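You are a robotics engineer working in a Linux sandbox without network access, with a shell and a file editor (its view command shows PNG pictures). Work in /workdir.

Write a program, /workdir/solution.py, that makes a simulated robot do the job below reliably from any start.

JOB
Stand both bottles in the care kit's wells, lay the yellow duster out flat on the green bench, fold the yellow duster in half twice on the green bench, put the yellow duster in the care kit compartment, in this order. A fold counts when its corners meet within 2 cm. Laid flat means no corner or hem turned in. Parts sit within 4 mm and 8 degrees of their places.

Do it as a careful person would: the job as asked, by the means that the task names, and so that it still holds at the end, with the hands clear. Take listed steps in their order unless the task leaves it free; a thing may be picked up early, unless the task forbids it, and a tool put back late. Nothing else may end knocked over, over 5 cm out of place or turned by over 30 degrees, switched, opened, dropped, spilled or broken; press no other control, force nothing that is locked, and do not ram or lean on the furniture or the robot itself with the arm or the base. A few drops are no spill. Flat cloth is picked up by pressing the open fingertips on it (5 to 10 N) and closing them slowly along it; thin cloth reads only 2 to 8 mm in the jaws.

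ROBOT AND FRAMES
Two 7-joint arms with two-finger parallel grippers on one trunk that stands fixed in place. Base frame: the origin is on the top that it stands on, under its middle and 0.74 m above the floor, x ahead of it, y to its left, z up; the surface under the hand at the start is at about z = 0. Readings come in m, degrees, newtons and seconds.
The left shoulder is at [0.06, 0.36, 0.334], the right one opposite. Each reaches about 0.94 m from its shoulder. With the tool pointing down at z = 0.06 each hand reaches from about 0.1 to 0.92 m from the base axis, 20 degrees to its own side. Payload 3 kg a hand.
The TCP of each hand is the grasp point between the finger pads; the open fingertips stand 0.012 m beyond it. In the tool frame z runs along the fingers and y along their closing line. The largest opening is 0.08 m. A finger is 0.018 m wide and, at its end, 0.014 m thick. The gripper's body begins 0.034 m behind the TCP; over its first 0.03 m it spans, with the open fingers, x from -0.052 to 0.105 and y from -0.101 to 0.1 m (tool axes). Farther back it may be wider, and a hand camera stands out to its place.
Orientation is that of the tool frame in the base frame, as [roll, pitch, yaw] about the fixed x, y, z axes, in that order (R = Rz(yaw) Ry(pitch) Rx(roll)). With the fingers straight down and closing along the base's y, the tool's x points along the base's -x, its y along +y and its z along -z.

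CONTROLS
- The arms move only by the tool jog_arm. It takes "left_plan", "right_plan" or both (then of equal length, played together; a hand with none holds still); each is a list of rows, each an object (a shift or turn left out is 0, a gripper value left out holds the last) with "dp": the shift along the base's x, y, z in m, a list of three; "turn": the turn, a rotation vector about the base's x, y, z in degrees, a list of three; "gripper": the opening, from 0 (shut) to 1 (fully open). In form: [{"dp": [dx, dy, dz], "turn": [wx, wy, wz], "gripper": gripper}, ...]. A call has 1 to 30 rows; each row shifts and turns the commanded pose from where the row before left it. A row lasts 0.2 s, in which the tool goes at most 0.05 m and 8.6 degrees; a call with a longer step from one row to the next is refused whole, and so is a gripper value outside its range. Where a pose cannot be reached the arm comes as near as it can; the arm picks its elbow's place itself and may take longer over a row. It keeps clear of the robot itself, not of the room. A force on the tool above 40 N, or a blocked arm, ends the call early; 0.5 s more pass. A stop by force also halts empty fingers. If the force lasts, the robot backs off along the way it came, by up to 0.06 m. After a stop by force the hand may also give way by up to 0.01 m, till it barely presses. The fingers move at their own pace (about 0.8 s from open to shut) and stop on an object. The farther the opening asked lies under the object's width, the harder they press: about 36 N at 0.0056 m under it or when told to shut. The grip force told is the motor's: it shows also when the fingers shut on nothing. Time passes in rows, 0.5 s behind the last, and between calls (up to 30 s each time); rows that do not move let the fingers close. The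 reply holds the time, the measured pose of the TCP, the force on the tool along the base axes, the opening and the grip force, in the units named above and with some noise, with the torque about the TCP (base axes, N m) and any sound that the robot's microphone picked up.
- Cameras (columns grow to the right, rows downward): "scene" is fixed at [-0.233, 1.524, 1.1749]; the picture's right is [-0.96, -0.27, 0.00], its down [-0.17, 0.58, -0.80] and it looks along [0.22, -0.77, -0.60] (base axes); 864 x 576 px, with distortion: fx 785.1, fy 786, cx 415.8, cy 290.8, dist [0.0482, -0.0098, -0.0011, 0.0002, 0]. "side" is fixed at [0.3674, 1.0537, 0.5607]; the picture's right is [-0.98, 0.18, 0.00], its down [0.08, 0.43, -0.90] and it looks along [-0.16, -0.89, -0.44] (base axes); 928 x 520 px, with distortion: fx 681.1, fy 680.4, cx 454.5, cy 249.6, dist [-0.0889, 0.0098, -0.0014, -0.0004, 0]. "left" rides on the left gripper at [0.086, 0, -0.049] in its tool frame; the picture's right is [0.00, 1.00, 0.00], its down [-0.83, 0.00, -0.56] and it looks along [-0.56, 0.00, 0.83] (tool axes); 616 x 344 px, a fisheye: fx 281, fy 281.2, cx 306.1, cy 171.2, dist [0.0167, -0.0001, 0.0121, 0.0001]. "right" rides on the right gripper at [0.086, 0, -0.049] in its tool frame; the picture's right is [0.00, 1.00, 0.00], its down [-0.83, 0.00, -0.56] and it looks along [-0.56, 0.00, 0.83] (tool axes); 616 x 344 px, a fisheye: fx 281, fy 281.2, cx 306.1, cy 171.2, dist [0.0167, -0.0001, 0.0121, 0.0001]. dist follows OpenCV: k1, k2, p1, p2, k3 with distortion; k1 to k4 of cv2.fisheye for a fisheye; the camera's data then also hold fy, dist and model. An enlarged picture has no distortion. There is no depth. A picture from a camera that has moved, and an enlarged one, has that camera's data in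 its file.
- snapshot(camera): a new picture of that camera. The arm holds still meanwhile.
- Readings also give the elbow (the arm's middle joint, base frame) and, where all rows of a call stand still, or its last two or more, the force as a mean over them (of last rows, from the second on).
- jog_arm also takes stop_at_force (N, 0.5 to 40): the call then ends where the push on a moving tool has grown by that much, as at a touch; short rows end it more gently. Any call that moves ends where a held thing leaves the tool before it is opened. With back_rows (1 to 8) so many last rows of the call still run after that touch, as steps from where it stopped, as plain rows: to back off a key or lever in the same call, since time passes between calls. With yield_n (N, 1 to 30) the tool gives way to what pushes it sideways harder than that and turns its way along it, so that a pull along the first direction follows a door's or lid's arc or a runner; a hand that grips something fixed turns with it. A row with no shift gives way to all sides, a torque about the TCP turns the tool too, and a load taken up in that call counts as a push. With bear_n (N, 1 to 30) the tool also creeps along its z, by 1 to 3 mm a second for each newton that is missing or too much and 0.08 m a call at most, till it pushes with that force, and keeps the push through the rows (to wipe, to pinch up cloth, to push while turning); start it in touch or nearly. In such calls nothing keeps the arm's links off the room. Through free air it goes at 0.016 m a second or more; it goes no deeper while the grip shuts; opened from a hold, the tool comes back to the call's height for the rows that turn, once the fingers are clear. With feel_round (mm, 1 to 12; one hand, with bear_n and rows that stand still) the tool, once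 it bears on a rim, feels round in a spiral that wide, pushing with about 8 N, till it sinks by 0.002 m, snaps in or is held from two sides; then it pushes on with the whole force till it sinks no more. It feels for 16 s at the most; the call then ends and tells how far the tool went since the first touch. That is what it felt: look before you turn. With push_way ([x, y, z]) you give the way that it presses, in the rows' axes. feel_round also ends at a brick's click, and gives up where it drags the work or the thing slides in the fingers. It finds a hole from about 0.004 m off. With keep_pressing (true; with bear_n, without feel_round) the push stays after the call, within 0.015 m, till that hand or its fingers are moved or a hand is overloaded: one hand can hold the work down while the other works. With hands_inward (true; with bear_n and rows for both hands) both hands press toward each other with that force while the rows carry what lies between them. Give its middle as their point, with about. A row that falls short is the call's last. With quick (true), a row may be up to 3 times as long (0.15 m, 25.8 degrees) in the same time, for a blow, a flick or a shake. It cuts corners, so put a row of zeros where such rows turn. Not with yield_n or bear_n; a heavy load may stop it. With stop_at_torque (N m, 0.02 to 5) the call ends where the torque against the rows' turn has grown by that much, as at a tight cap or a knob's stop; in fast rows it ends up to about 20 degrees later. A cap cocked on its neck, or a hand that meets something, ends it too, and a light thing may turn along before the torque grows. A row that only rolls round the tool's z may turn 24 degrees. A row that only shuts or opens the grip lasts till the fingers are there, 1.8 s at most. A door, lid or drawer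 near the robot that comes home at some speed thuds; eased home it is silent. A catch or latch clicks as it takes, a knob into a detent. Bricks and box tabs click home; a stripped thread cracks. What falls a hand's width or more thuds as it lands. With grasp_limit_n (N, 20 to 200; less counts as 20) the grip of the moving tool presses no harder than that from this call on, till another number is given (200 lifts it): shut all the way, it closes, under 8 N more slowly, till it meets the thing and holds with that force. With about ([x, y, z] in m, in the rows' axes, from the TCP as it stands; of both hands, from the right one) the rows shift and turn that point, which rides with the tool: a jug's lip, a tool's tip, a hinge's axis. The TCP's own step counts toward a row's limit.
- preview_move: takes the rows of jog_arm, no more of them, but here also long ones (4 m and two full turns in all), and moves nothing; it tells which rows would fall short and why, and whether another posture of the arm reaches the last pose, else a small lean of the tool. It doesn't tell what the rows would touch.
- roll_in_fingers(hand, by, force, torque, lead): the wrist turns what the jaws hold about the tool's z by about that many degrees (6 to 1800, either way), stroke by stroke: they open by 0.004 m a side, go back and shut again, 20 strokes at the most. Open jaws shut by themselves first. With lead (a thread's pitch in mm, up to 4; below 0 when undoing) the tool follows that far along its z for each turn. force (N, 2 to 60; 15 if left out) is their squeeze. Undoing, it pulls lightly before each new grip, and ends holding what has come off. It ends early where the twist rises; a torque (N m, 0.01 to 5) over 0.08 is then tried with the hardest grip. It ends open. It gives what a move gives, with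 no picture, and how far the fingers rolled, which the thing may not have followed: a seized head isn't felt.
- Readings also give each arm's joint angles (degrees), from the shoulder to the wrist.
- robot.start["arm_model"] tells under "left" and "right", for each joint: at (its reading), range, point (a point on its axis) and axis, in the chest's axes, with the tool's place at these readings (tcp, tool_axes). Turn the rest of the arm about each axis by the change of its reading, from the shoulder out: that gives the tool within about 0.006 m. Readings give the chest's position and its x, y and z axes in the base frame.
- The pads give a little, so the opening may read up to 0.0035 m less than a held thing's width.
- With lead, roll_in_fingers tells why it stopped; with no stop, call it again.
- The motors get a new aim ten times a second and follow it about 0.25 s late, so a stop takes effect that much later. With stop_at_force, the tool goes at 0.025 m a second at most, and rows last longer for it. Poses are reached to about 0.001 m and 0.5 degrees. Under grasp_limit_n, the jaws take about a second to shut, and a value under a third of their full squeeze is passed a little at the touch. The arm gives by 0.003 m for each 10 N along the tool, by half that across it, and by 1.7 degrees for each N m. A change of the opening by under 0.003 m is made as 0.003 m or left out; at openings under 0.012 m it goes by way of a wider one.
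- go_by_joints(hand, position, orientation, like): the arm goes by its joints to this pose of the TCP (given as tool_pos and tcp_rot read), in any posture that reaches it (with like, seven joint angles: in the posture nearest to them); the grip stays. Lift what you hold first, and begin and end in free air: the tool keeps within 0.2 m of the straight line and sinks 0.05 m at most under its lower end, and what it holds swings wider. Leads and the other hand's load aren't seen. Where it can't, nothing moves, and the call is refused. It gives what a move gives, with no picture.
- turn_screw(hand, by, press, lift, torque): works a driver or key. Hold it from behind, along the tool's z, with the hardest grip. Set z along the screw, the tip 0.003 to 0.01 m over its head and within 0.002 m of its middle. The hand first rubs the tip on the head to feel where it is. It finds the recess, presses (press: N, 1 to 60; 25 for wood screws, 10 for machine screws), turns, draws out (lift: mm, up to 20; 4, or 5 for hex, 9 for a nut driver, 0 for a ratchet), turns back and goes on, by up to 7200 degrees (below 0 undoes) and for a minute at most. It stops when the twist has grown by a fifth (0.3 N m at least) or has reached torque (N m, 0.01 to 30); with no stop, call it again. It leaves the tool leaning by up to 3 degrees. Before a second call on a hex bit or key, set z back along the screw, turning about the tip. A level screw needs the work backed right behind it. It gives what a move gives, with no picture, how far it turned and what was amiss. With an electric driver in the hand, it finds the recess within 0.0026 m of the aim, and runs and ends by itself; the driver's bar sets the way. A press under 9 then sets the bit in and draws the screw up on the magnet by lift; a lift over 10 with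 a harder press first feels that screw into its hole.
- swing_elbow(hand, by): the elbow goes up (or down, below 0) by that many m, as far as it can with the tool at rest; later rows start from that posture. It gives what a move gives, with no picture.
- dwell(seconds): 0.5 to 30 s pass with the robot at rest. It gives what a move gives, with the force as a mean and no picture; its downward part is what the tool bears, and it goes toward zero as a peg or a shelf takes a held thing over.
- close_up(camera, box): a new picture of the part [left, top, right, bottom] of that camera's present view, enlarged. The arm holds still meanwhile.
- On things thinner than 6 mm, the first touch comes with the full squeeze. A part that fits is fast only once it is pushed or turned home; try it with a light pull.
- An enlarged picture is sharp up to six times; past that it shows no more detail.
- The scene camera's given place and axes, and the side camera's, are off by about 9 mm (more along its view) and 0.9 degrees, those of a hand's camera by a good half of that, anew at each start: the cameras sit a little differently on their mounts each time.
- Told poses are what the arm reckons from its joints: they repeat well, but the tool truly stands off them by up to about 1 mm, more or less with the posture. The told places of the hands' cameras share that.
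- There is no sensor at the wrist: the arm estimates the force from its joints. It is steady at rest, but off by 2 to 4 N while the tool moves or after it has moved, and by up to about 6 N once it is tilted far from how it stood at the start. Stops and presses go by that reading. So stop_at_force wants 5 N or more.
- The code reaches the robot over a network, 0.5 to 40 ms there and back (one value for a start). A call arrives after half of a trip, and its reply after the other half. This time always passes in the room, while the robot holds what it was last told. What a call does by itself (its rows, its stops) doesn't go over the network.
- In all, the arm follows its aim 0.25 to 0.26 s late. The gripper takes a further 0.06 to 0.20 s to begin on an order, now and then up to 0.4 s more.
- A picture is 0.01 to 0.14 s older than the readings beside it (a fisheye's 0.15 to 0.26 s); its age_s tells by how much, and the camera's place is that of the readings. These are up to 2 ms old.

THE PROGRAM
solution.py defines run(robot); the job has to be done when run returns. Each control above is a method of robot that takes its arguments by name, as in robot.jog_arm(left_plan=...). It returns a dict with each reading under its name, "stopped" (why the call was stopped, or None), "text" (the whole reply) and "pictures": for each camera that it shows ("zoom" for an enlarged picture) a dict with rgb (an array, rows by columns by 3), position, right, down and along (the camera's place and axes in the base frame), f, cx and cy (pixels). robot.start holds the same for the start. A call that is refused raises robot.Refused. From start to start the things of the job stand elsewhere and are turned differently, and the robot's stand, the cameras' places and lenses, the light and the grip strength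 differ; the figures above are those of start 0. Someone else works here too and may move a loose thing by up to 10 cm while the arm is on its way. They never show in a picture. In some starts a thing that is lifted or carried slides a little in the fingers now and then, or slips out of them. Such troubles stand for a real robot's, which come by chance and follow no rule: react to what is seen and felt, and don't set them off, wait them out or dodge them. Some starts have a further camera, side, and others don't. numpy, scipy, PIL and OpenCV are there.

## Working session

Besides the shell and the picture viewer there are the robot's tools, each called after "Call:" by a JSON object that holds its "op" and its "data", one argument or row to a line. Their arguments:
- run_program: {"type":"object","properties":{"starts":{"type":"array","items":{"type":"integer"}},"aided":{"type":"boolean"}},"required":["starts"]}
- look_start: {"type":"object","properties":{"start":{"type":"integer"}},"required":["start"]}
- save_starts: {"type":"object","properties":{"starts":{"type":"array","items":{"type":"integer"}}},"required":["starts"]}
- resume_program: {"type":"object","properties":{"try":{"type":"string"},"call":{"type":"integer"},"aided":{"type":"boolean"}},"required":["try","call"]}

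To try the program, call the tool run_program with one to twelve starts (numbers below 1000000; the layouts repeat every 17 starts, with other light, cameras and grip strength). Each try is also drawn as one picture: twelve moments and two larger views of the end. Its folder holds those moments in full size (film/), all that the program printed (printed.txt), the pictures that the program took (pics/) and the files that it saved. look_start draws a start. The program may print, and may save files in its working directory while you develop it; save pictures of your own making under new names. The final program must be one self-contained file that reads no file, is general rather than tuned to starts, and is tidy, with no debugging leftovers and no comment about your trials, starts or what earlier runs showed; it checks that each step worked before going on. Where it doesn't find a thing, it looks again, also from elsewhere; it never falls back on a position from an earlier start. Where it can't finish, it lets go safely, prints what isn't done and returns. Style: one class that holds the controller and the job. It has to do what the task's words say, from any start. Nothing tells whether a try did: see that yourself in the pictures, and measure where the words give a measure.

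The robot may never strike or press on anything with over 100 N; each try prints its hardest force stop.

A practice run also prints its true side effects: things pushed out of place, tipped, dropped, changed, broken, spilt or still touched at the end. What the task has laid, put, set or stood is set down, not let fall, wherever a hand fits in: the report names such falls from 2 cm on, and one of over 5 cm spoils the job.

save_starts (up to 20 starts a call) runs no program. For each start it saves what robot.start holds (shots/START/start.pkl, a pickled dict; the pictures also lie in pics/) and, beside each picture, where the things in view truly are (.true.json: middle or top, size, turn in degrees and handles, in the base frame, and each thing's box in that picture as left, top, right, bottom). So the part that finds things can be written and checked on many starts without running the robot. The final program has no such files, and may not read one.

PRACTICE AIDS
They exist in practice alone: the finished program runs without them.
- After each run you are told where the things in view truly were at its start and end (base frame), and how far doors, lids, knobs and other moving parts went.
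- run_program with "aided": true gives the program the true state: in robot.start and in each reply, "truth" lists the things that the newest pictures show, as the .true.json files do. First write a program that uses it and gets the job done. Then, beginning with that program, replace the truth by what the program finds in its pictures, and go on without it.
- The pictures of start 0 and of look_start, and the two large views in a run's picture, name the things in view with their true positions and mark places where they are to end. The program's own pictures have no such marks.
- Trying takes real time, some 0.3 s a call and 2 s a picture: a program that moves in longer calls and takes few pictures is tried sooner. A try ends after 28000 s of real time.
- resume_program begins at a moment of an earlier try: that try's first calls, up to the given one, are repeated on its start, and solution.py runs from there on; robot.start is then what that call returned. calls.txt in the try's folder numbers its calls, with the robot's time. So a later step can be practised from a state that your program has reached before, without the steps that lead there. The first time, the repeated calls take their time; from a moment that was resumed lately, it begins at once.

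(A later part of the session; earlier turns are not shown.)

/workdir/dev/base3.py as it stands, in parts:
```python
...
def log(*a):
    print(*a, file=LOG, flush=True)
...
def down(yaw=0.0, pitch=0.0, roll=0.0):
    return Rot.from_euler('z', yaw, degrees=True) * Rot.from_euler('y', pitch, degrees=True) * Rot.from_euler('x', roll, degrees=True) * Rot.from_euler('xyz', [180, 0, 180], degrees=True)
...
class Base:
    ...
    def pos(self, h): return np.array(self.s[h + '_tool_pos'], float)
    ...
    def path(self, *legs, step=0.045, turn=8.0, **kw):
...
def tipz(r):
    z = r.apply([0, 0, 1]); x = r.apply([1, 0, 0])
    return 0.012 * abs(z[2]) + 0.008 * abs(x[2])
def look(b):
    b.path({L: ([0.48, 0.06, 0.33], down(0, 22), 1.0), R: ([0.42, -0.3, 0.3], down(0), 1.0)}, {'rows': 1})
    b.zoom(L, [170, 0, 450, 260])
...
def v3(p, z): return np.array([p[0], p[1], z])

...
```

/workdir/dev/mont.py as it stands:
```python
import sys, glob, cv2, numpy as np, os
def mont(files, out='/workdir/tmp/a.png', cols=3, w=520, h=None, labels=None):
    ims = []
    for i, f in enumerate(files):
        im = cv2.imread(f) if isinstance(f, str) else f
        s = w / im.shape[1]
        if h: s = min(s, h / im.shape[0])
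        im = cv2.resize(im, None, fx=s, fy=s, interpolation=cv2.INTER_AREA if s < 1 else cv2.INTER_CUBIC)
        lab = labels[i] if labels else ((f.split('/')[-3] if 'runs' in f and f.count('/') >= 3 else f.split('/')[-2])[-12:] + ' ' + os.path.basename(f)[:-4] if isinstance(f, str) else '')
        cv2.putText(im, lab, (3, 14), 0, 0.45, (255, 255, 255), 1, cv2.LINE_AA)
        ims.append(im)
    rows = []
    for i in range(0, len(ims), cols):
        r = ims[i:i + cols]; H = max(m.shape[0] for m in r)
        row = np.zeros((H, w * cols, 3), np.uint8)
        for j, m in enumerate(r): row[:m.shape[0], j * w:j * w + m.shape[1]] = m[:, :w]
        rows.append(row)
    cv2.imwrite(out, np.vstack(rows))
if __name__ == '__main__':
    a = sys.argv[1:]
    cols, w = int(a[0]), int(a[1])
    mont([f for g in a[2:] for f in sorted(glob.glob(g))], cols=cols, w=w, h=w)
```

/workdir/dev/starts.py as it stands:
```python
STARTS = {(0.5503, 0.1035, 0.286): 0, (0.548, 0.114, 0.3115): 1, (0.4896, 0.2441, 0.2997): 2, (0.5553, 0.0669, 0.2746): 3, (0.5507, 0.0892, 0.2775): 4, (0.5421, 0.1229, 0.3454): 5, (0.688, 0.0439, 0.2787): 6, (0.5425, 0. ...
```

```bash
cd /workdir; d=$(ls -d runs/* | tail -1); grep -e truth -e '!!' -e 'o=0.00' $d/log.txt | cut -c1-150 ; python3 dev/mont.py 3 400 $d'/pics/*zoom.png'
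```

```text
truth [[0.283, 0.206, 0.001], [0.293, -0.092, 0.016], [0.532, -0.104, 0.025], [0.501, 0.18, 0.003]] open 0.78 top 0.025 sides [0.299 0.239 0.287 0.22 
truth [[0.283, 0.206, 0.001], [0.293, -0.092, 0.016], [0.532, -0.104, 0.025], [0.501, 0.18, 0.003]] open 0.78 top 0.025 sides [0.299 0.239 0.287 0.22 
  !! stopped in row 6 (right hand): the force on the tool passed its limit at 40 N (the readings are from after the stop); the commanded pose is now t
  [] rt=13 t=68.5 l p=[0.2912, 0.1837, 0.0155] e=[1.13  9.481 1.621] F=[0.4, 1.5, 3.8] o=0.0083 g=0.0
  [] rt=13 t=68.5 r p=[0.2995, -0.0687, 0.0158] e=[ 1.577 -8.883  1.921] F=[1.5, -1.6, 1.7] o=0.008 g=0.2
  !! stopped in row 3 (left hand): the force on the tool passed its limit at 40 N (the readings are from after the stop); the commanded pose is now th
  [] rt=19 t=69.7 l p=[0.291, 0.1742, 0.0154] e=[ 0.93  -0.019  0.921] F=[-0.8, 1.3, 11.4] o=0.0005 g=0.3
  [] rt=19 t=69.7 r p=[0.2995, -0.0603, 0.0155] e=[ 1.577 -0.483  1.021] F=[0.8, -0.2, 6.0] o=0.0032 g=14.2
  [] rt=23 t=70.6 l p=[0.2903, 0.1748, 0.0155] e=[0.23  0.581 0.421] F=[-0.5, 0.7, 6.7] o=0.0005 g=0.1
  [] rt=23 t=70.6 r p=[0.2979, -0.0595, 0.0156] e=[-0.023  0.317  0.521] F=[1.3, -0.4, 3.7] o=0.0032 g=13.8
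  [] rt=40 t=74.1 l p=[0.5698, 0.1379, 0.3397] e=[-0.2   -0.184 -0.3  ] F=[0.2, -0.1, 0.8] o=0.0005 g=0.1
  [] rt=40 t=74.1 r p=[0.5693, -0.0983, 0.3398] e=[-0.7   -0.216 -0.2  ] F=[-0.1, -2.2, 1.0] o=0.0032 g=14.1
truth [[0.585, -0.102, 0.065], [0.561, -0.099, 0.345], [0.596, -0.139, 0.095], [0.571, -0.051, 0.016]] open 0.14 top 0.349 sides [0.281 0.256 0.121 0.
  [] rt=69 t=78.3 l p=[0.2445, 0.1381, 0.0202] e=[-0.5    0.016  0.2  ] F=[-0.3, 1.2, -0.1] o=0.0005 g=0.0
  [] rt=69 t=78.3 r p=[0.2447, -0.0979, 0.0205] e=[-0.3    0.184  0.5  ] F=[0.8, -2.1, 3.0] o=0.0032 g=14.3
truth [[0.481, -0.123, 0.001], [0.239, -0.098, 0.028], [0.492, -0.165, 0.002], [0.486, -0.071, 0.007]] open 0.27 top 0.047 sides [0.245 0.263 0.094 0.
  [] rt=77 t=79.4 l p=[0.2452, 0.1381, 0.0149] e=[0.2   0.016 0.221] F=[0.4, 1.7, 0.9] o=0.0005 g=0.0
  [] rt=77 t=79.4 r p=[0.2456, -0.0976, 0.0169] e=[0.6   0.484 2.221] F=[-2.1, -2.6, 8.6] o=0.0032 g=14.1
truth [[0.48, -0.117, 0.001], [0.257, -0.115, 0.022], [0.497, -0.156, 0.003], [0.476, -0.063, 0.007]] open 0.27 top 0.047 sides [0.224 0.244 0.095 0.0
  !! stopped in row 6 (left hand): the arm was blocked (arm near the other arm); the commanded pose is now the measured one ['left hand out of reach, 
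  !! stopped in row 2 (left hand): the arm was blocked (hand on the other arm); the commanded pose is now the measured one ['left hand out of reach, a
  !! stopped in row 3 (left hand): the force on the tool passed its limit at 48 N (the readings are from after the stop) (hand on the other arm); the 
  !! stopped in row 3 (right hand): the force on the tool passed its limit at 49 N (the readings are from after the stop) (hand on the other arm); the
  !! stopped in row 2 (right hand): the force on the tool passed its limit at 44 N (the readings are from after the stop) (hand on the other arm); the
  !! stopped in row 2 (right hand): the force on the tool passed its limit at 44 N (the readings are from after the stop) (hand on the other arm); the
  !! stopped in row 4 (left hand): the force on the tool passed its limit at 41 N (the readings are from after the stop) (hand on the other arm); the 
truth [[0.478, -0.099, 0.001], [0.259, -0.115, 0.022], [0.506, -0.13, 0.007], [0.475, -0.063, 0.005]] open 0.27 top 0.043 sides [0.221 0.248 0.074 0.0
  !! stopped in row 7 (right hand): the force on the tool passed its limit at 47 N (the readings are from after the stop) (hand on the other arm); the
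truth [[0.482, -0.107, 0.001], [0.259, -0.115, 0.022], [0.506, -0.135, 0.002], [0.475, -0.063, 0.005]] open 0.27 top 0.048 sides [0.224 0.249 0.078 0.
truth [[0.487, -0.135, 0.001], [0.264, -0.123, 0.022], [0.5, -0.18, 0.011], [0.467, -0.081, 0.005]] open 0.28 top 0.041 sides [0.224 0.243 0.105 0.058
  !! stopped in row 3 (left hand): the force on the tool passed its limit at 40 N (the readings are from after the stop) (hand on the other arm); the 
  !! stopped in row 5 (right hand): the force on the tool passed its limit at 46 N (the readings are from after the stop) (hand on the other arm); the
  [] rt=235 t=124.3 l p=[0.4629, -0.0826, 0.0173] e=[19.571  7.382  2.821] F=[-0.5, 0.1, 2.6] o=0.0025 g=44.8
  [] rt=235 t=124.3 r p=[0.2757, -0.1264, 0.0172] e=[-13.592  -4.548   2.721] F=[-1.5, -0.6, 2.5] o=0.0046 g=7.3
  !! stopped in row 3 (right hand): the force on the tool passed its limit at 48 N (the readings are from after the stop) (hand on the other arm); the
  [] rt=241 t=125.2 l p=[0.4641, -0.0813, 0.0173] e=[20.771  8.682  2.221] F=[1.1, -0.2, 2.5] o=0.0025 g=45.0
  [] rt=241 t=125.2 r p=[0.2786, -0.1262, 0.0173] e=[-10.692  -4.348   2.221] F=[0.1, -0.4, 3.4] o=0.0046 g=7.0
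  !! stopped in row 3 (right hand): the force on the tool passed its limit at 45 N (the readings are from after the stop) (hand on the other arm); the
  [] rt=247 t=126.2 l p=[0.4619, -0.0807, 0.0175] e=[18.571  9.282  1.821] F=[-0.5, 0.9, 2.3] o=0.0025 g=45.2
  [] rt=247 t=126.2 r p=[0.2792, -0.1261, 0.0175] e=[-10.092  -4.248   1.821] F=[0.7, -1.3, 2.9] o=0.0046 g=7.1
  [] rt=251 t=127.3 l p=[0.4599, -0.0819, 0.0178] e=[16.571  8.082  1.521] F=[33.7, 13.2, 2.3] o=0.0025 g=45.0
  [] rt=251 t=127.3 r p=[0.2824, -0.1256, 0.0175] e=[-6.892 -3.748  1.221] F=[-32.8, -12.2, 4.0] o=0.0046 g=7.4
  !! stopped in row 2 (left hand): the force on the tool passed its limit at 48 N (the readings are from after the stop) (hand on the other arm); the 
  [] rt=262 t=128.6 l p=[0.4568, -0.0753, 0.0186] e=[-113.2  -174.95 -321.4 ] F=[-0.5, 0.9, 0.5] o=0.0025 g=45.3
  [] rt=262 t=128.6 r p=[0.2812, -0.1258, 0.0189] e=[-288.8   -66.15 -321.1 ] F=[-4.6, -2.9, 1.2] o=0.0046 g=6.6
truth [[0.49, -0.111, 0.001], [0.277, -0.123, 0.001], [0.52, -0.149, 0.014], [0.452, -0.077, 0.002]] open 0.24 top 0.034 sides [0.213 0.245 0.1   0.05
  !! stopped in row 5 (right hand): the force on the tool passed its limit at 45 N (the readings are from after the stop) (hand on the other arm); the
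  [] rt=278 t=130.1 l p=[0.4917, -0.022, 0.0841] e=[ 239.2  -121.65   59.1 ] F=[-0.4, 0.4, -1.0] o=0.0025 g=44.7
  [] rt=278 t=130.1 r p=[0.3415, -0.1227, 0.0828] e=[ 89.   -63.05  57.8 ] F=[1.0, -2.2, -1.1] o=0.0044 g=5.1
truth [[0.538, -0.072, 0.001], [0.34, -0.125, 0.06], [0.536, -0.017, 0.024], [0.485, -0.034, 0.006]] open 0.22 top 0.099 sides [0.213 0.227 0.057 0.06
  [] rt=311 t=136.6 l p=[0.4922, -0.0227, 0.0273] e=[ 0.5  -0.7   1.69] F=[0.3, 1.1, 0.9] o=0.0025 g=44.7
  [] rt=311 t=136.6 r p=[0.3407, -0.1223, 0.0256] e=[-0.8    0.4    0.116] F=[1.0, -1.6, 1.4] o=0.0044 g=6.1
  [] rt=324 t=138.3 l p=[0.4923, -0.0227, 0.0176] e=[ 0.6   -0.7    3.688] F=[-0.1, 1.6, 3.5] o=0.0025 g=45.4
  [] rt=324 t=138.3 r p=[0.3407, -0.1228, 0.0168] e=[-0.8   -0.1    2.779] F=[0.2, -1.4, 10.2] o=0.0044 g=5.4
truth [[0.529, -0.081, 0.001], [0.35, -0.132, 0.023], [0.56, -0.072, 0.001], [0.499, -0.009, 0.002]] open 0.28 top 0.035 sides [0.187 0.22  0.088 0.07
```

View /workdir/tmp/a.png

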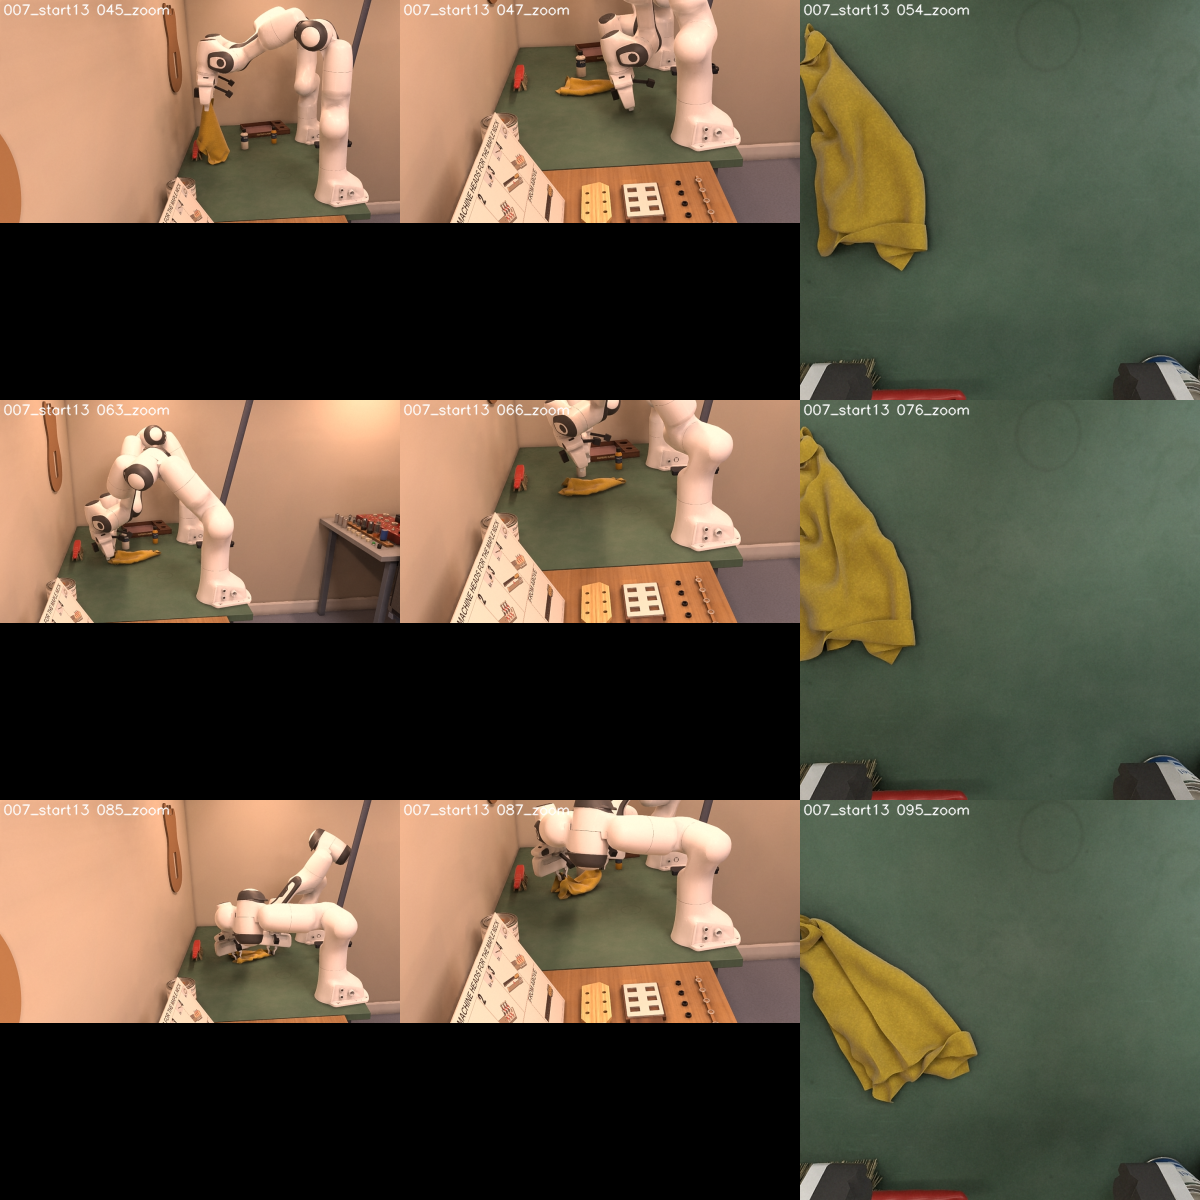

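```bash
cd /workdir; cat dev/starts.py dev/base3.py > solution.py; cat >> solution.py <<'EOF'

def trial(b, h, g, pitch, w, press, rate, sym, yaw=0):
    r = down(yaw, pitch); g = np.array(g)
    u = r.apply([0, 1, 0])[:2]
    z = tipz(r) + 0.002 - press
    b.path({h: (v3(g, 0.035), r, w / 0.08)}, {h: (v3(g, z + 0.006),)}, {'rows': 1}, {h: (v3(g, z),), 'step': 0.002})
    f0 = b.s[h + '_wrist_force'][2]; z0 = b.pos(h)[2]; st0 = bool(b.s['stopped'])
    n = max(1, int(round(w / rate)))
    t0 = b.s['clock']
    b.path(*[{h: (v3(g - (0 if sym else u * w / 2 * k / n), z), None, w / 0.08 * (1 - k / n))} for k in range(1, n + 1)], {'rows': 1})
    st = bool(b.s['stopped']); o1 = b.s[h + '_opening']
    if st: b.path({h: (None, None, 0.0)}, {'rows': 1})
    f1 = b.s[h + '_wrist_force'][2]; t1 = b.s['clock']
    p = b.cmd[h][0].copy()
    b.path({h: (v3(p, 0.035),)})
    log(f"RES {h} {g} pitch={pitch} w={w} press={press} rate={rate} sym={sym} | z={z0:.4f} F={f0} st0={st0} stop={st} o1={o1} F1={f1} dt={t1-t0:.1f} -> o={b.s[h+'_opening']} g={b.s[h+'_finger_force']}")
    held = b.s[h + '_opening'] > 0.001
    if held:
        b.path({h: (v3(p, z + 0.006),)}, {h: (v3(p, z),), 'step': 0.002}, *[{h: (v3(p + (0 if sym else u * w / 2 * k / 5), z), None, (w + 0.006) / 0.08 * k / 5)} for k in range(1, 6)], {'rows': 1})
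        log('   open stop', bool(b.s['stopped']))
        b.path({h: (v3(b.pos(h), 0.035), None, w / 0.08)})

def run(robot):
    b = Base(robot)
    b.path({L: ([0.42, 0.32, 0.25], down(0)), R: ([0.36, 0.0, 0.1], down(0))})
    for a in [(0, 0.04, 0.002, 0.008, True), (0, 0.03, 0.002, 0.004, True), (0, 0.02, 0.002, 0.004, True), (0, 0.03, 0.002, 0.004, False),
              (0, 0.03, 0.001, 0.004, True), (0, 0.03, 0.003, 0.03, True), (15, 0.03, 0.002, 0.004, True), (15, 0.03, 0.002, 0.004, False), (30, 0.03, 0.002, 0.004, True)]:
        trial(b, R, [0.36, 0.0], *a)
    b.path({R: ([0.36, 0.0, 0.1],)}, {R: ([0.42, -0.3, 0.3], down(0)), L: ([0.33, 0.13, 0.15], down(0, 10))})
    for a in [(0, 0.03, 0.002, 0.004, True), (0, 0.03, 0.002, 0.004, False), (15, 0.03, 0.002, 0.004, True), (15, 0.03, 0.001, 0.004, True), (0, 0.02, 0.002, 0.004, True)]:
        trial(b, L, [0.32, 0.13], *a)
    b.path({L: ([0.33, 0.13, 0.12],)})
    look(b)
EOF
```

```text
(no output)
```

Call:
{"op": "resume_program", "data": {
  "try": "004_start13",
  "call": 26,
  "aided": true
}}

```text
start 13: the program crashed; ended at 108 s after 19 calls; force stops 0; side effects: ck cloth is still touched; picture: runs/008_start13/film.png
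truly, at the start (base frame, m): wooden care kit middle [0.302, -0.543, 0.015], turned -167.0 degrees; white polish bottle middle [0.425, -0.246, 0.057], turned 151.0 degrees; yellow oil bottle middle [0.258, -0.317, 0.049], turned -66.0 degrees; yellow duster middle [0.426, 0.201, 0.023], its own corners [[0.376, 0.192, 0.001], [0.466, 0.11, 0.001], [0.397, 0.157, 0.022], [0.382, 0.324, 0.001]], 18% lying open; green bench top [0.338, -0.09, 0.0], turned 90.0 degrees; care kit compartment top [0.333, -0.536, 0.005], turned -167.0 degrees; hand brush middle [0.67, -0.11, 0.039], turned -86.0 degrees; small enamel tin middle [0.675, 0.3, 0.036], turned -120.0 degrees; wood stain tin middle [0.66, 0.41, 0.059], turned -80.0 degrees
truly, at the end (base frame, m): wooden care kit middle [0.302, -0.543, 0.015], turned -167.0 degrees; white polish bottle middle [0.425, -0.246, 0.057], turned 151.0 degrees; yellow oil bottle middle [0.258, -0.317, 0.049], turned -66.0 degrees; yellow duster middle [0.417, 0.039, 0.007], its own corners [[0.262, 0.176, 0.001], [0.296, -0.073, 0.001], [0.494, -0.115, 0.013], [0.493, 0.183, 0.003]], 70% lying open; green bench top [0.338, -0.09, 0.0], turned 90.0 degrees; care kit compartment top [0.333, -0.536, 0.005], turned -167.0 degrees; wood stain tin middle [0.66, 0.41, 0.059], turned -80.0 degrees; small enamel tin middle [0.675, 0.3, 0.036], turned -120.0 degrees; hand brush middle [0.67, -0.11, 0.039], turned -86.0 degrees
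Traceback (most recent call last):
  File "solution.py", line 169, in run
    trial(b, R, [0.36, 0.0], *a)
    ~~~~~^^^^^^^^^^^^^^^^^^^^^^^
  File "solution.py", line 160, in trial
    b.path({h: (v3(p, z + 0.006),)}, {h: (v3(p, z),), 'step': 0.002}, *[{h: (v3(p + (0 if sym else u * w / 2 * k / 5), z), None, (w + 0.006) / 0.08 * k / 5)} for k in range(1, 6)], {'rows': 1})
                                                                                ~~^~~~~~~~~~~~~~~~~~~~~~~~~~~~~~~~~~~
ValueError: operands could not be broadcast together with shapes (3,) (2,)
```

```bash
cd /workdir; d=$(ls -d runs/* | tail -1); grep -e truth -e RES -e 'open stop True' $d/log.txt | cut -c1-190 ; python3 dev/mont.py 1 400 $d'/pics/*zoom.png'
```

```text
truth [[0.283, 0.206, 0.001], [0.293, -0.092, 0.016], [0.532, -0.104, 0.025], [0.501, 0.18, 0.003]] open 0.78 top 0.025 sides [0.299 0.239 0.287 0.22 ]
RES right [0.36 0.  ] pitch=0 w=0.04 press=0.002 rate=0.008 sym=True | z=0.0138 F=3.7 st0=False stop=False o1=0.0021 F1=4.4 dt=2.7 -> o=0.0021 g=39.9
RES right [0.36 0.  ] pitch=0 w=0.03 press=0.002 rate=0.004 sym=True | z=0.0136 F=5.6 st0=False stop=False o1=0.0014 F1=5.0 dt=4.1 -> o=0.0014 g=44.9
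RES right [0.36 0.  ] pitch=0 w=0.02 press=0.002 rate=0.004 sym=True | z=0.0142 F=5.5 st0=False stop=False o1=0.0014 F1=6.2 dt=2.9 -> o=0.0014 g=45.0
RES right [0.36 0.  ] pitch=0 w=0.03 press=0.002 rate=0.004 sym=False | z=0.0142 F=6.3 st0=False stop=False o1=0.0023 F1=7.3 dt=2.3 -> o=0.0023 g=32.3
Traceback (most recent call last):
  File "/workdir/dev/mont.py", line 22, in <module>
    mont([f for g in a[2:] for f in sorted(glob.glob(g))], cols=cols, w=w, h=w)
    ~~~~^^^^^^^^^^^^^^^^^^^^^^^^^^^^^^^^^^^^^^^^^^^^^^^^^^^^^^^^^^^^^^^^^^^^^^^
  File "/workdir/dev/mont.py", line 18, in mont
    cv2.imwrite(out, np.vstack(rows))
                     ~~~~~~~~~^^^^^^
    return _nx.concatenate(arrs, 0, dtype=dtype, casting=casting)
           ~~~~~~~~~~~~~~~^^^^^^^^^^^^^^^^^^^^^^^^^^^^^^^^^^^^^^^
ValueError: need at least one array to concatenate
```

```bash
cd /workdir; ls; cat dev/base3.py; ls runs
```

```text
dev
pics
runs
shots
solution.py
start0
tmp
import time, pickle
import numpy as np, cv2
from scipy.spatial.transform import Rotation as Rot
np.set_printoptions(precision=3, suppress=True, linewidth=200)
LOG = open('log.txt', 'w')
def log(*a):
    print(*a, file=LOG, flush=True)
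SH = {'left': np.array([0.06, 0.36, 0.334]), 'right': np.array([0.06, -0.36, 0.334])}
def down(yaw=0.0, pitch=0.0, roll=0.0):
    return Rot.from_euler('z', yaw, degrees=True) * Rot.from_euler('y', pitch, degrees=True) * Rot.from_euler('x', roll, degrees=True) * Rot.from_euler('xyz', [180, 0, 180], degrees=True)
def span(h, p, r):
    z = r.apply([0, 0, 1]); w = np.array(p) - 0.2104 * z - SH[h]
    n = w - z * (w @ z)
    return np.linalg.norm(w - 0.088 * n / np.linalg.norm(n))
def fit(h, p, yaw=0.0, pitch=0.0):
    for d in range(0, 50, 2):
        for s in (1, -1):
            r = down(yaw, pitch + s * d)
            if 0.25 < span(h, p, r) < 0.68: return r
    log('NO FIT', h, p, yaw)
    return down(yaw, pitch)

class Base:
    def __init__(self, robot):
        self.robot = robot
        self.s = robot.start
        self.t0 = time.time()
        self.id = STARTS.get(tuple(self.s['left_tool_pos']), -1)
        self.cmd = {h: (self.pos(h), self.rot(h)) for h in SH}
        self.tr(robot.start)
    def pos(self, h): return np.array(self.s[h + '_tool_pos'], float)
    def rot(self, h): return Rot.from_euler('xyz', self.s[h + '_tcp_rot'], degrees=True)
    def jog(self, **kw):
        self.s = self.robot.jog_arm(**kw)
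        extra = [l for l in self.s['text'].split('\n') if not l.startswith(('clock', 'left_', 'right_', 'chest', 'left joints', 'right joints', 'stop'))]
        if extra or self.s['stopped']: log('  !!', self.s['stopped'], extra)
        for h in SH:
            if h + '_plan' in kw:
                p, r = self.cmd[h]
                for row in kw[h + '_plan']:
                    p = p + row.get('dp', 0); r = Rot.from_rotvec(row.get('turn', [0, 0, 0]), degrees=True) * r
                self.cmd[h] = (p, r)
                self.show('', h)
                if self.s['stopped'] or np.linalg.norm(p - self.pos(h)) > 0.008 or 'bear_n' in kw or p[2] > 0.05:
                    self.cmd[h] = self.pos(h), self.rot(h)
        return self.s
    def show(self, tag, h=None):
        s = self.s
        for h in ([h] if h else ['left', 'right']):
            log(f"  [{tag}] rt={time.time()-self.t0:.0f} t={s['clock']:.1f} {h[0]} p={s[h+'_tool_pos']} e={(self.pos(h)-self.cmd[h][0])*1000} F={s[h+'_wrist_force']} o={s[h+'_opening']} g={s[h+'_finger_force']}")
    def path(self, *legs, step=0.045, turn=8.0, **kw):
        hands = [h for h in ('left', 'right') if any(h in l for l in legs)]
        cur = dict(self.cmd)
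        plans = {h: [] for h in hands}
        for leg in legs:
            d = {}; n = leg.get('rows', 1)
            for h in hands:
                p, r, g = (tuple(leg.get(h, ())) + (None,) * 3)[:3]
                p = cur[h][0] if p is None else np.array(p, float)
                r = cur[h][1] if r is None else r
                d[h] = (p - cur[h][0], (r * cur[h][1].inv()).as_rotvec(degrees=True), g)
                cur[h] = (p, r)
                n = max(n, int(np.ceil(np.linalg.norm(d[h][0]) / leg.get('step', step))), int(np.ceil(np.linalg.norm(d[h][1]) / turn)))
            for h in hands:
                row = {'dp': (d[h][0] / n).tolist(), 'turn': (d[h][1] / n).tolist()}
                if d[h][2] is not None: row['gripper'] = d[h][2]
                plans[h] += [dict(row) for _ in range(n)]
        for i in range(0, len(plans[hands[0]]), 30):
            self.jog(**{h + '_plan': plans[h][i:i + 30] for h in hands}, **kw)
            if self.s['stopped']: break
        return self.s
    def pinch(self, hands, mode='bear', force=7, wait=3, rows=5, z=0.012):
        if mode == 'bear':
            plans = {}
            for h in hands:
                o = self.s[h + '_opening'] / 0.08
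                plans[h + '_plan'] = [{}] * wait + [{'gripper': float(max(0, min(1, o * (1 - (i + 1) / rows))))} for i in range(rows)]
            self.jog(**plans, bear_n=force)
        else:
            self.path({**{h: ([*self.cmd[h][0][:2], z],) for h in hands}, 'rows': 2})
            plans = {}
            for h in hands:
                o = self.s[h + '_opening'] / 0.08
                plans[h + '_plan'] = [{'dp': [0, 0, 0.0003], 'gripper': float(max(0, min(1, o * (1 - (i + 1) / rows))))} for i in range(rows)] + [{}]
            self.jog(**plans)
        if self.s['stopped']:
            self.path({h: (self.cmd[h][0] + [0, 0, 0.001], None, 0.0) for h in hands}, {'rows': 3})
    def snap(self, cam):
        r = self.robot.snapshot(camera=cam)
        self.tr(r)
        return r['pictures'][cam]
    def zoom(self, cam, box):
        r = self.robot.close_up(camera=cam, box=box)
        self.tr(r)
        return r['pictures']['zoom']
    def tr(self, r):
        for t in r.get('truth') or []:
            if t.get('name') == 'yellow duster':
                self.cloth = t; self.C = np.array(t['own_corners'])
                log('truth', t['own_corners'], 'open', t['lies_open'], 'top', t['top_z'], 'sides', np.linalg.norm(self.C - np.roll(self.C, -1, 0), axis=1)); break

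L, R = 'left', 'right'
def tipz(r):
    z = r.apply([0, 0, 1]); x = r.apply([1, 0, 0])
    return 0.012 * abs(z[2]) + 0.008 * abs(x[2])
def look(b):
    b.path({L: ([0.48, 0.06, 0.33], down(0, 22), 1.0), R: ([0.42, -0.3, 0.3], down(0), 1.0)}, {'rows': 1})
    b.zoom(L, [170, 0, 450, 260])
def unit(v): return v / np.linalg.norm(v)
def v3(p, z): return np.array([p[0], p[1], z])

def slide(b, spec, w0, w1, z):
    """jaws go from w0 to w1 while the still finger stays; goes on after stops"""
    n = max(2, int(abs(w1 - w0) / 0.004))
    ws = list(np.linspace(w0, w1, n + 1)[1:])
    for attempt in range(5):
        b.path(*[{h: (v3(p + u * w / 2, z[h]), None, float(w / 0.08)) for h, (p, u, r) in spec.items()} for w in ws], {'rows': 1})
        if not b.s['stopped']: return
        o = max(b.s[h + '_opening'] for h in spec) if w1 < w0 else min(b.s[h + '_opening'] for h in spec)
        ws = [w for w in ws if (w < o if w1 < w0 else w > o)] or [w1]
        z = {h: z[h] + 0.0006 for h in z}
def pinch2(b, spec, w, layers=1, press=0.0018):
    """spec[h] = (still finger's inner face xy, unit vector toward the moving finger, rot)"""
    z = {h: tipz(r) + 0.0016 * layers + 0.0005 - press for h, (p, u, r) in spec.items()}
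    b.path({h: (v3(p + u * w / 2, 0.09), r, w / 0.08) for h, (p, u, r) in spec.items()},
           {**{h: (v3(p + u * w / 2, z[h] + 0.007),) for h, (p, u, r) in spec.items()}, 'step': 0.025}, {'rows': 1},
           {**{h: (v3(p + u * w / 2, z[h]),) for h, (p, u, r) in spec.items()}, 'step': 0.002})
    slide(b, spec, w, 0.0, z)
def unpinch(b, dirs, w, layers=1, press=0.001):
    spec = {h: (b.cmd[h][0][:2], u, None) for h, u in dirs.items()}
    z = {h: tipz(b.cmd[h][1]) + 0.0016 * layers + 0.0005 - press for h in dirs}
    b.path({**{h: (v3(spec[h][0], z[h]),) for h in dirs}, 'step': 0.002})
    slide(b, spec, 0.003, w, z)
    b.path({h: (b.cmd[h][0] + [0, 0, 0.08],) for h in dirs})
def edge(b, far):
    C = b.C[:, :2]
    idx = np.argsort(C[:, 0])[2:] if far else np.argsort(C[:, 0])[:2]
    l, r = sorted(idx, key=lambda i: -C[i, 1])
    e = unit(C[l] - C[r]); n = np.array([e[1], -e[0]])
    return C[l], C[r], e, (-n if far else n), np.degrees(np.arctan2(n[1], n[0]))
002_start0
003_start0
003_start10
003_start13
003_start5
004_start0
004_start13
004_start3
004_start4
004_start5
004_start6
004_start8
004_start9
005_start13
006_start13
007_start13
008_start13
```

```bash
cd /workdir; cat dev/mont.py; cat dev/starts.py | head -20; tail -80 solution.py; cat shots/0/pics/000_scene.true.json 2>/dev/null | head -150; ls shots/0 shots/0/pics
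```

```text
import sys, glob, cv2, numpy as np, os
def mont(files, out='/workdir/tmp/a.png', cols=3, w=520, h=None, labels=None):
    ims = []
    for i, f in enumerate(files):
        im = cv2.imread(f) if isinstance(f, str) else f
        s = w / im.shape[1]
        if h: s = min(s, h / im.shape[0])
        im = cv2.resize(im, None, fx=s, fy=s, interpolation=cv2.INTER_AREA if s < 1 else cv2.INTER_CUBIC)
        lab = labels[i] if labels else ((f.split('/')[-3] if 'runs' in f and f.count('/') >= 3 else f.split('/')[-2])[-12:] + ' ' + os.path.basename(f)[:-4] if isinstance(f, str) else '')
        cv2.putText(im, lab, (3, 14), 0, 0.45, (255, 255, 255), 1, cv2.LINE_AA)
        ims.append(im)
    rows = []
    for i in range(0, len(ims), cols):
        r = ims[i:i + cols]; H = max(m.shape[0] for m in r)
        row = np.zeros((H, w * cols, 3), np.uint8)
        for j, m in enumerate(r): row[:m.shape[0], j * w:j * w + m.shape[1]] = m[:, :w]
        rows.append(row)
    cv2.imwrite(out, np.vstack(rows))
if __name__ == '__main__':
    a = sys.argv[1:]
    cols, w = int(a[0]), int(a[1])
    mont([f for g in a[2:] for f in sorted(glob.glob(g))], cols=cols, w=w, h=w)
STARTS = {(0.5503, 0.1035, 0.286): 0, (0.548, 0.114, 0.3115): 1, (0.4896, 0.2441, 0.2997): 2, (0.5553, 0.0669, 0.2746): 3, (0.5507, 0.0892, 0.2775): 4, (0.5421, 0.1229, 0.3454): 5, (0.688, 0.0439, 0.2787): 6, (0.5425, 0.2642, 0.3113): 7, (0.6076, 0.0269, 0.3172): 8, (0.6471, 0.2633, 0.2941): 9, (0.5973, 0.1106, 0.3308): 10, (0.5456, 0.1255, 0.2842): 11, (0.4985, 0.2054, 0.3186): 12, (0.6318, 0.0697, 0.289): 13, (0.4937, 0.2403, 0.3406): 14, (0.5952, 0.3514, 0.3019): 15, (0.5111, 0.1836, 0.3231): 16, (0.5549, 0.0803, 0.3468): 17, (0.5059, 0.0915, 0.3389): 18, (0.5528, 0.1733, 0.3532): 19}
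        self.tr(r)
        return r['pictures']['zoom']
    def tr(self, r):
        for t in r.get('truth') or []:
            if t.get('name') == 'yellow duster':
                self.cloth = t; self.C = np.array(t['own_corners'])
                log('truth', t['own_corners'], 'open', t['lies_open'], 'top', t['top_z'], 'sides', np.linalg.norm(self.C - np.roll(self.C, -1, 0), axis=1)); break

L, R = 'left', 'right'
def tipz(r):
    z = r.apply([0, 0, 1]); x = r.apply([1, 0, 0])
    return 0.012 * abs(z[2]) + 0.008 * abs(x[2])
def look(b):
    b.path({L: ([0.48, 0.06, 0.33], down(0, 22), 1.0), R: ([0.42, -0.3, 0.3], down(0), 1.0)}, {'rows': 1})
    b.zoom(L, [170, 0, 450, 260])
def unit(v): return v / np.linalg.norm(v)
def v3(p, z): return np.array([p[0], p[1], z])

def slide(b, spec, w0, w1, z):
    """jaws go from w0 to w1 while the still finger stays; goes on after stops"""
    n = max(2, int(abs(w1 - w0) / 0.004))
    ws = list(np.linspace(w0, w1, n + 1)[1:])
    for attempt in range(5):
        b.path(*[{h: (v3(p + u * w / 2, z[h]), None, float(w / 0.08)) for h, (p, u, r) in spec.items()} for w in ws], {'rows': 1})
        if not b.s['stopped']: return
        o = max(b.s[h + '_opening'] for h in spec) if w1 < w0 else min(b.s[h + '_opening'] for h in spec)
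        ws = [w for w in ws if (w < o if w1 < w0 else w > o)] or [w1]
        z = {h: z[h] + 0.0006 for h in z}
def pinch2(b, spec, w, layers=1, press=0.0018):
    """spec[h] = (still finger's inner face xy, unit vector toward the moving finger, rot)"""
    z = {h: tipz(r) + 0.0016 * layers + 0.0005 - press for h, (p, u, r) in spec.items()}
    b.path({h: (v3(p + u * w / 2, 0.09), r, w / 0.08) for h, (p, u, r) in spec.items()},
           {**{h: (v3(p + u * w / 2, z[h] + 0.007),) for h, (p, u, r) in spec.items()}, 'step': 0.025}, {'rows': 1},
           {**{h: (v3(p + u * w / 2, z[h]),) for h, (p, u, r) in spec.items()}, 'step': 0.002})
    slide(b, spec, w, 0.0, z)
def unpinch(b, dirs, w, layers=1, press=0.001):
    spec = {h: (b.cmd[h][0][:2], u, None) for h, u in dirs.items()}
    z = {h: tipz(b.cmd[h][1]) + 0.0016 * layers + 0.0005 - press for h in dirs}
    b.path({**{h: (v3(spec[h][0], z[h]),) for h in dirs}, 'step': 0.002})
    slide(b, spec, 0.003, w, z)
    b.path({h: (b.cmd[h][0] + [0, 0, 0.08],) for h in dirs})
def edge(b, far):
    C = b.C[:, :2]
    idx = np.argsort(C[:, 0])[2:] if far else np.argsort(C[:, 0])[:2]
    l, r = sorted(idx, key=lambda i: -C[i, 1])
    e = unit(C[l] - C[r]); n = np.array([e[1], -e[0]])
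    return C[l], C[r], e, (-n if far else n), np.degrees(np.arctan2(n[1], n[0]))

def trial(b, h, g, pitch, w, press, rate, sym, yaw=0):
    r = down(yaw, pitch); g = np.array(g)
    u = r.apply([0, 1, 0])[:2]
    z = tipz(r) + 0.002 - press
    b.path({h: (v3(g, 0.035), r, w / 0.08)}, {h: (v3(g, z + 0.006),)}, {'rows': 1}, {h: (v3(g, z),), 'step': 0.002})
    f0 = b.s[h + '_wrist_force'][2]; z0 = b.pos(h)[2]; st0 = bool(b.s['stopped'])
    n = max(1, int(round(w / rate)))
    t0 = b.s['clock']
    b.path(*[{h: (v3(g - (0 if sym else u * w / 2 * k / n), z), None, w / 0.08 * (1 - k / n))} for k in range(1, n + 1)], {'rows': 1})
    st = bool(b.s['stopped']); o1 = b.s[h + '_opening']
    if st: b.path({h: (None, None, 0.0)}, {'rows': 1})
    f1 = b.s[h + '_wrist_force'][2]; t1 = b.s['clock']
    p = b.cmd[h][0].copy()
    b.path({h: (v3(p, 0.035),)})
    log(f"RES {h} {g} pitch={pitch} w={w} press={press} rate={rate} sym={sym} | z={z0:.4f} F={f0} st0={st0} stop={st} o1={o1} F1={f1} dt={t1-t0:.1f} -> o={b.s[h+'_opening']} g={b.s[h+'_finger_force']}")
    held = b.s[h + '_opening'] > 0.001
    if held:
        b.path({h: (v3(p, z + 0.006),)}, {h: (v3(p, z),), 'step': 0.002}, *[{h: (v3(p + (0 if sym else u * w / 2 * k / 5), z), None, (w + 0.006) / 0.08 * k / 5)} for k in range(1, 6)], {'rows': 1})
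        log('   open stop', bool(b.s['stopped']))
        b.path({h: (v3(b.pos(h), 0.035), None, w / 0.08)})

def run(robot):
    b = Base(robot)
    b.path({L: ([0.42, 0.32, 0.25], down(0)), R: ([0.36, 0.0, 0.1], down(0))})
    for a in [(0, 0.04, 0.002, 0.008, True), (0, 0.03, 0.002, 0.004, True), (0, 0.02, 0.002, 0.004, True), (0, 0.03, 0.002, 0.004, False),
              (0, 0.03, 0.001, 0.004, True), (0, 0.03, 0.003, 0.03, True), (15, 0.03, 0.002, 0.004, True), (15, 0.03, 0.002, 0.004, False), (30, 0.03, 0.002, 0.004, True)]:
        trial(b, R, [0.36, 0.0], *a)
    b.path({R: ([0.36, 0.0, 0.1],)}, {R: ([0.42, -0.3, 0.3], down(0)), L: ([0.33, 0.13, 0.15], down(0, 10))})
    for a in [(0, 0.03, 0.002, 0.004, True), (0, 0.03, 0.002, 0.004, False), (15, 0.03, 0.002, 0.004, True), (15, 0.03, 0.001, 0.004, True), (0, 0.02, 0.002, 0.004, True)]:
        trial(b, L, [0.32, 0.13], *a)
    b.path({L: ([0.33, 0.13, 0.12],)})
    look(b)
{"time_s": 0.0, "things": [{"name": "wooden care kit", "centre": [0.361, -0.444, 0.015], "size": [0.27, 0.21, 0.03], "yaw": 8.0, "tilt": 0, "foot_top_z": [0.0, 0.03], "box": [351, 173, 401, 220]}, {"name": "white polish bottle", "centre": [0.601, -0.467, 0.057], "size": [0.04, 0.04, 0.113], "yaw": -153.0, "tilt": 0, "foot_top_z": [0.0, 0.113], "box": [323, 152, 338, 190]}, {"name": "yellow oil bottle", "centre": [0.651, -0.308, 0.049], "size": [0.03, 0.03, 0.098], "yaw": -116.0, "tilt": 0, "foot_top_z": [0.0, 0.098], "box": [288, 179, 301, 212]}, {"name": "yellow duster", "centre": [0.328, 0.271, 0.024], "corners": [[0.257, 0.263, 0.016], [0.348, 0.193, 0.023], [0.395, 0.231, 0.014], [0.287, 0.371, 0.001]], "top_z": 0.067, "own_corners": [[0.287, 0.256, 0.001], [0.364, 0.195, 0.001], [0.307, 0.247, 0.004], [0.271, 0.355, 0.001]], "lies_open":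 0.15, "box": [303, 318, 358, 388]}, {"name": "green bench", "top": [0.338, -0.09, 0.0], "size": [1.18, 0.785], "yaw": 90.0}, {"name": "care kit compartment", "top": [0.33, -0.448, 0.005], "size": [0.196, 0.2], "yaw": 8.0}, {"name": "small enamel tin", "centre": [0.675, 0.3, 0.036], "size": [0.074, 0.074, 0.072], "yaw": -120.0, "tilt": 0, "foot_top_z": [0.0, 0.072], "box": [163, 302, 200, 345]}, {"name": "hand brush", "centre": [0.67, -0.11, 0.039], "size": [0.284, 0.036, 0.078], "yaw": -86.0, "tilt": 0, "foot_top_z": [0.0, 0.078], "handles": [[0.664, -0.025, 0.063]], "box": [235, 200, 282, 252]}, {"name": "wood stain tin", "centre": [0.66, 0.41, 0.059], "size": [0.108, 0.108, 0.118], "yaw": -80.0, "tilt": 0, "foot_top_z": [0.0, 0.118], "box": [128, 310, 190, 383]}]}shots/0:
pics
start.pkl

shots/0/pics:
000_left.json
000_left.png
000_left.true.json
000_right.json
000_right.png
000_right.true.json
000_scene.json
000_scene.png
000_scene.true.json
000_side.json
000_side.png
000_side.true.json
```

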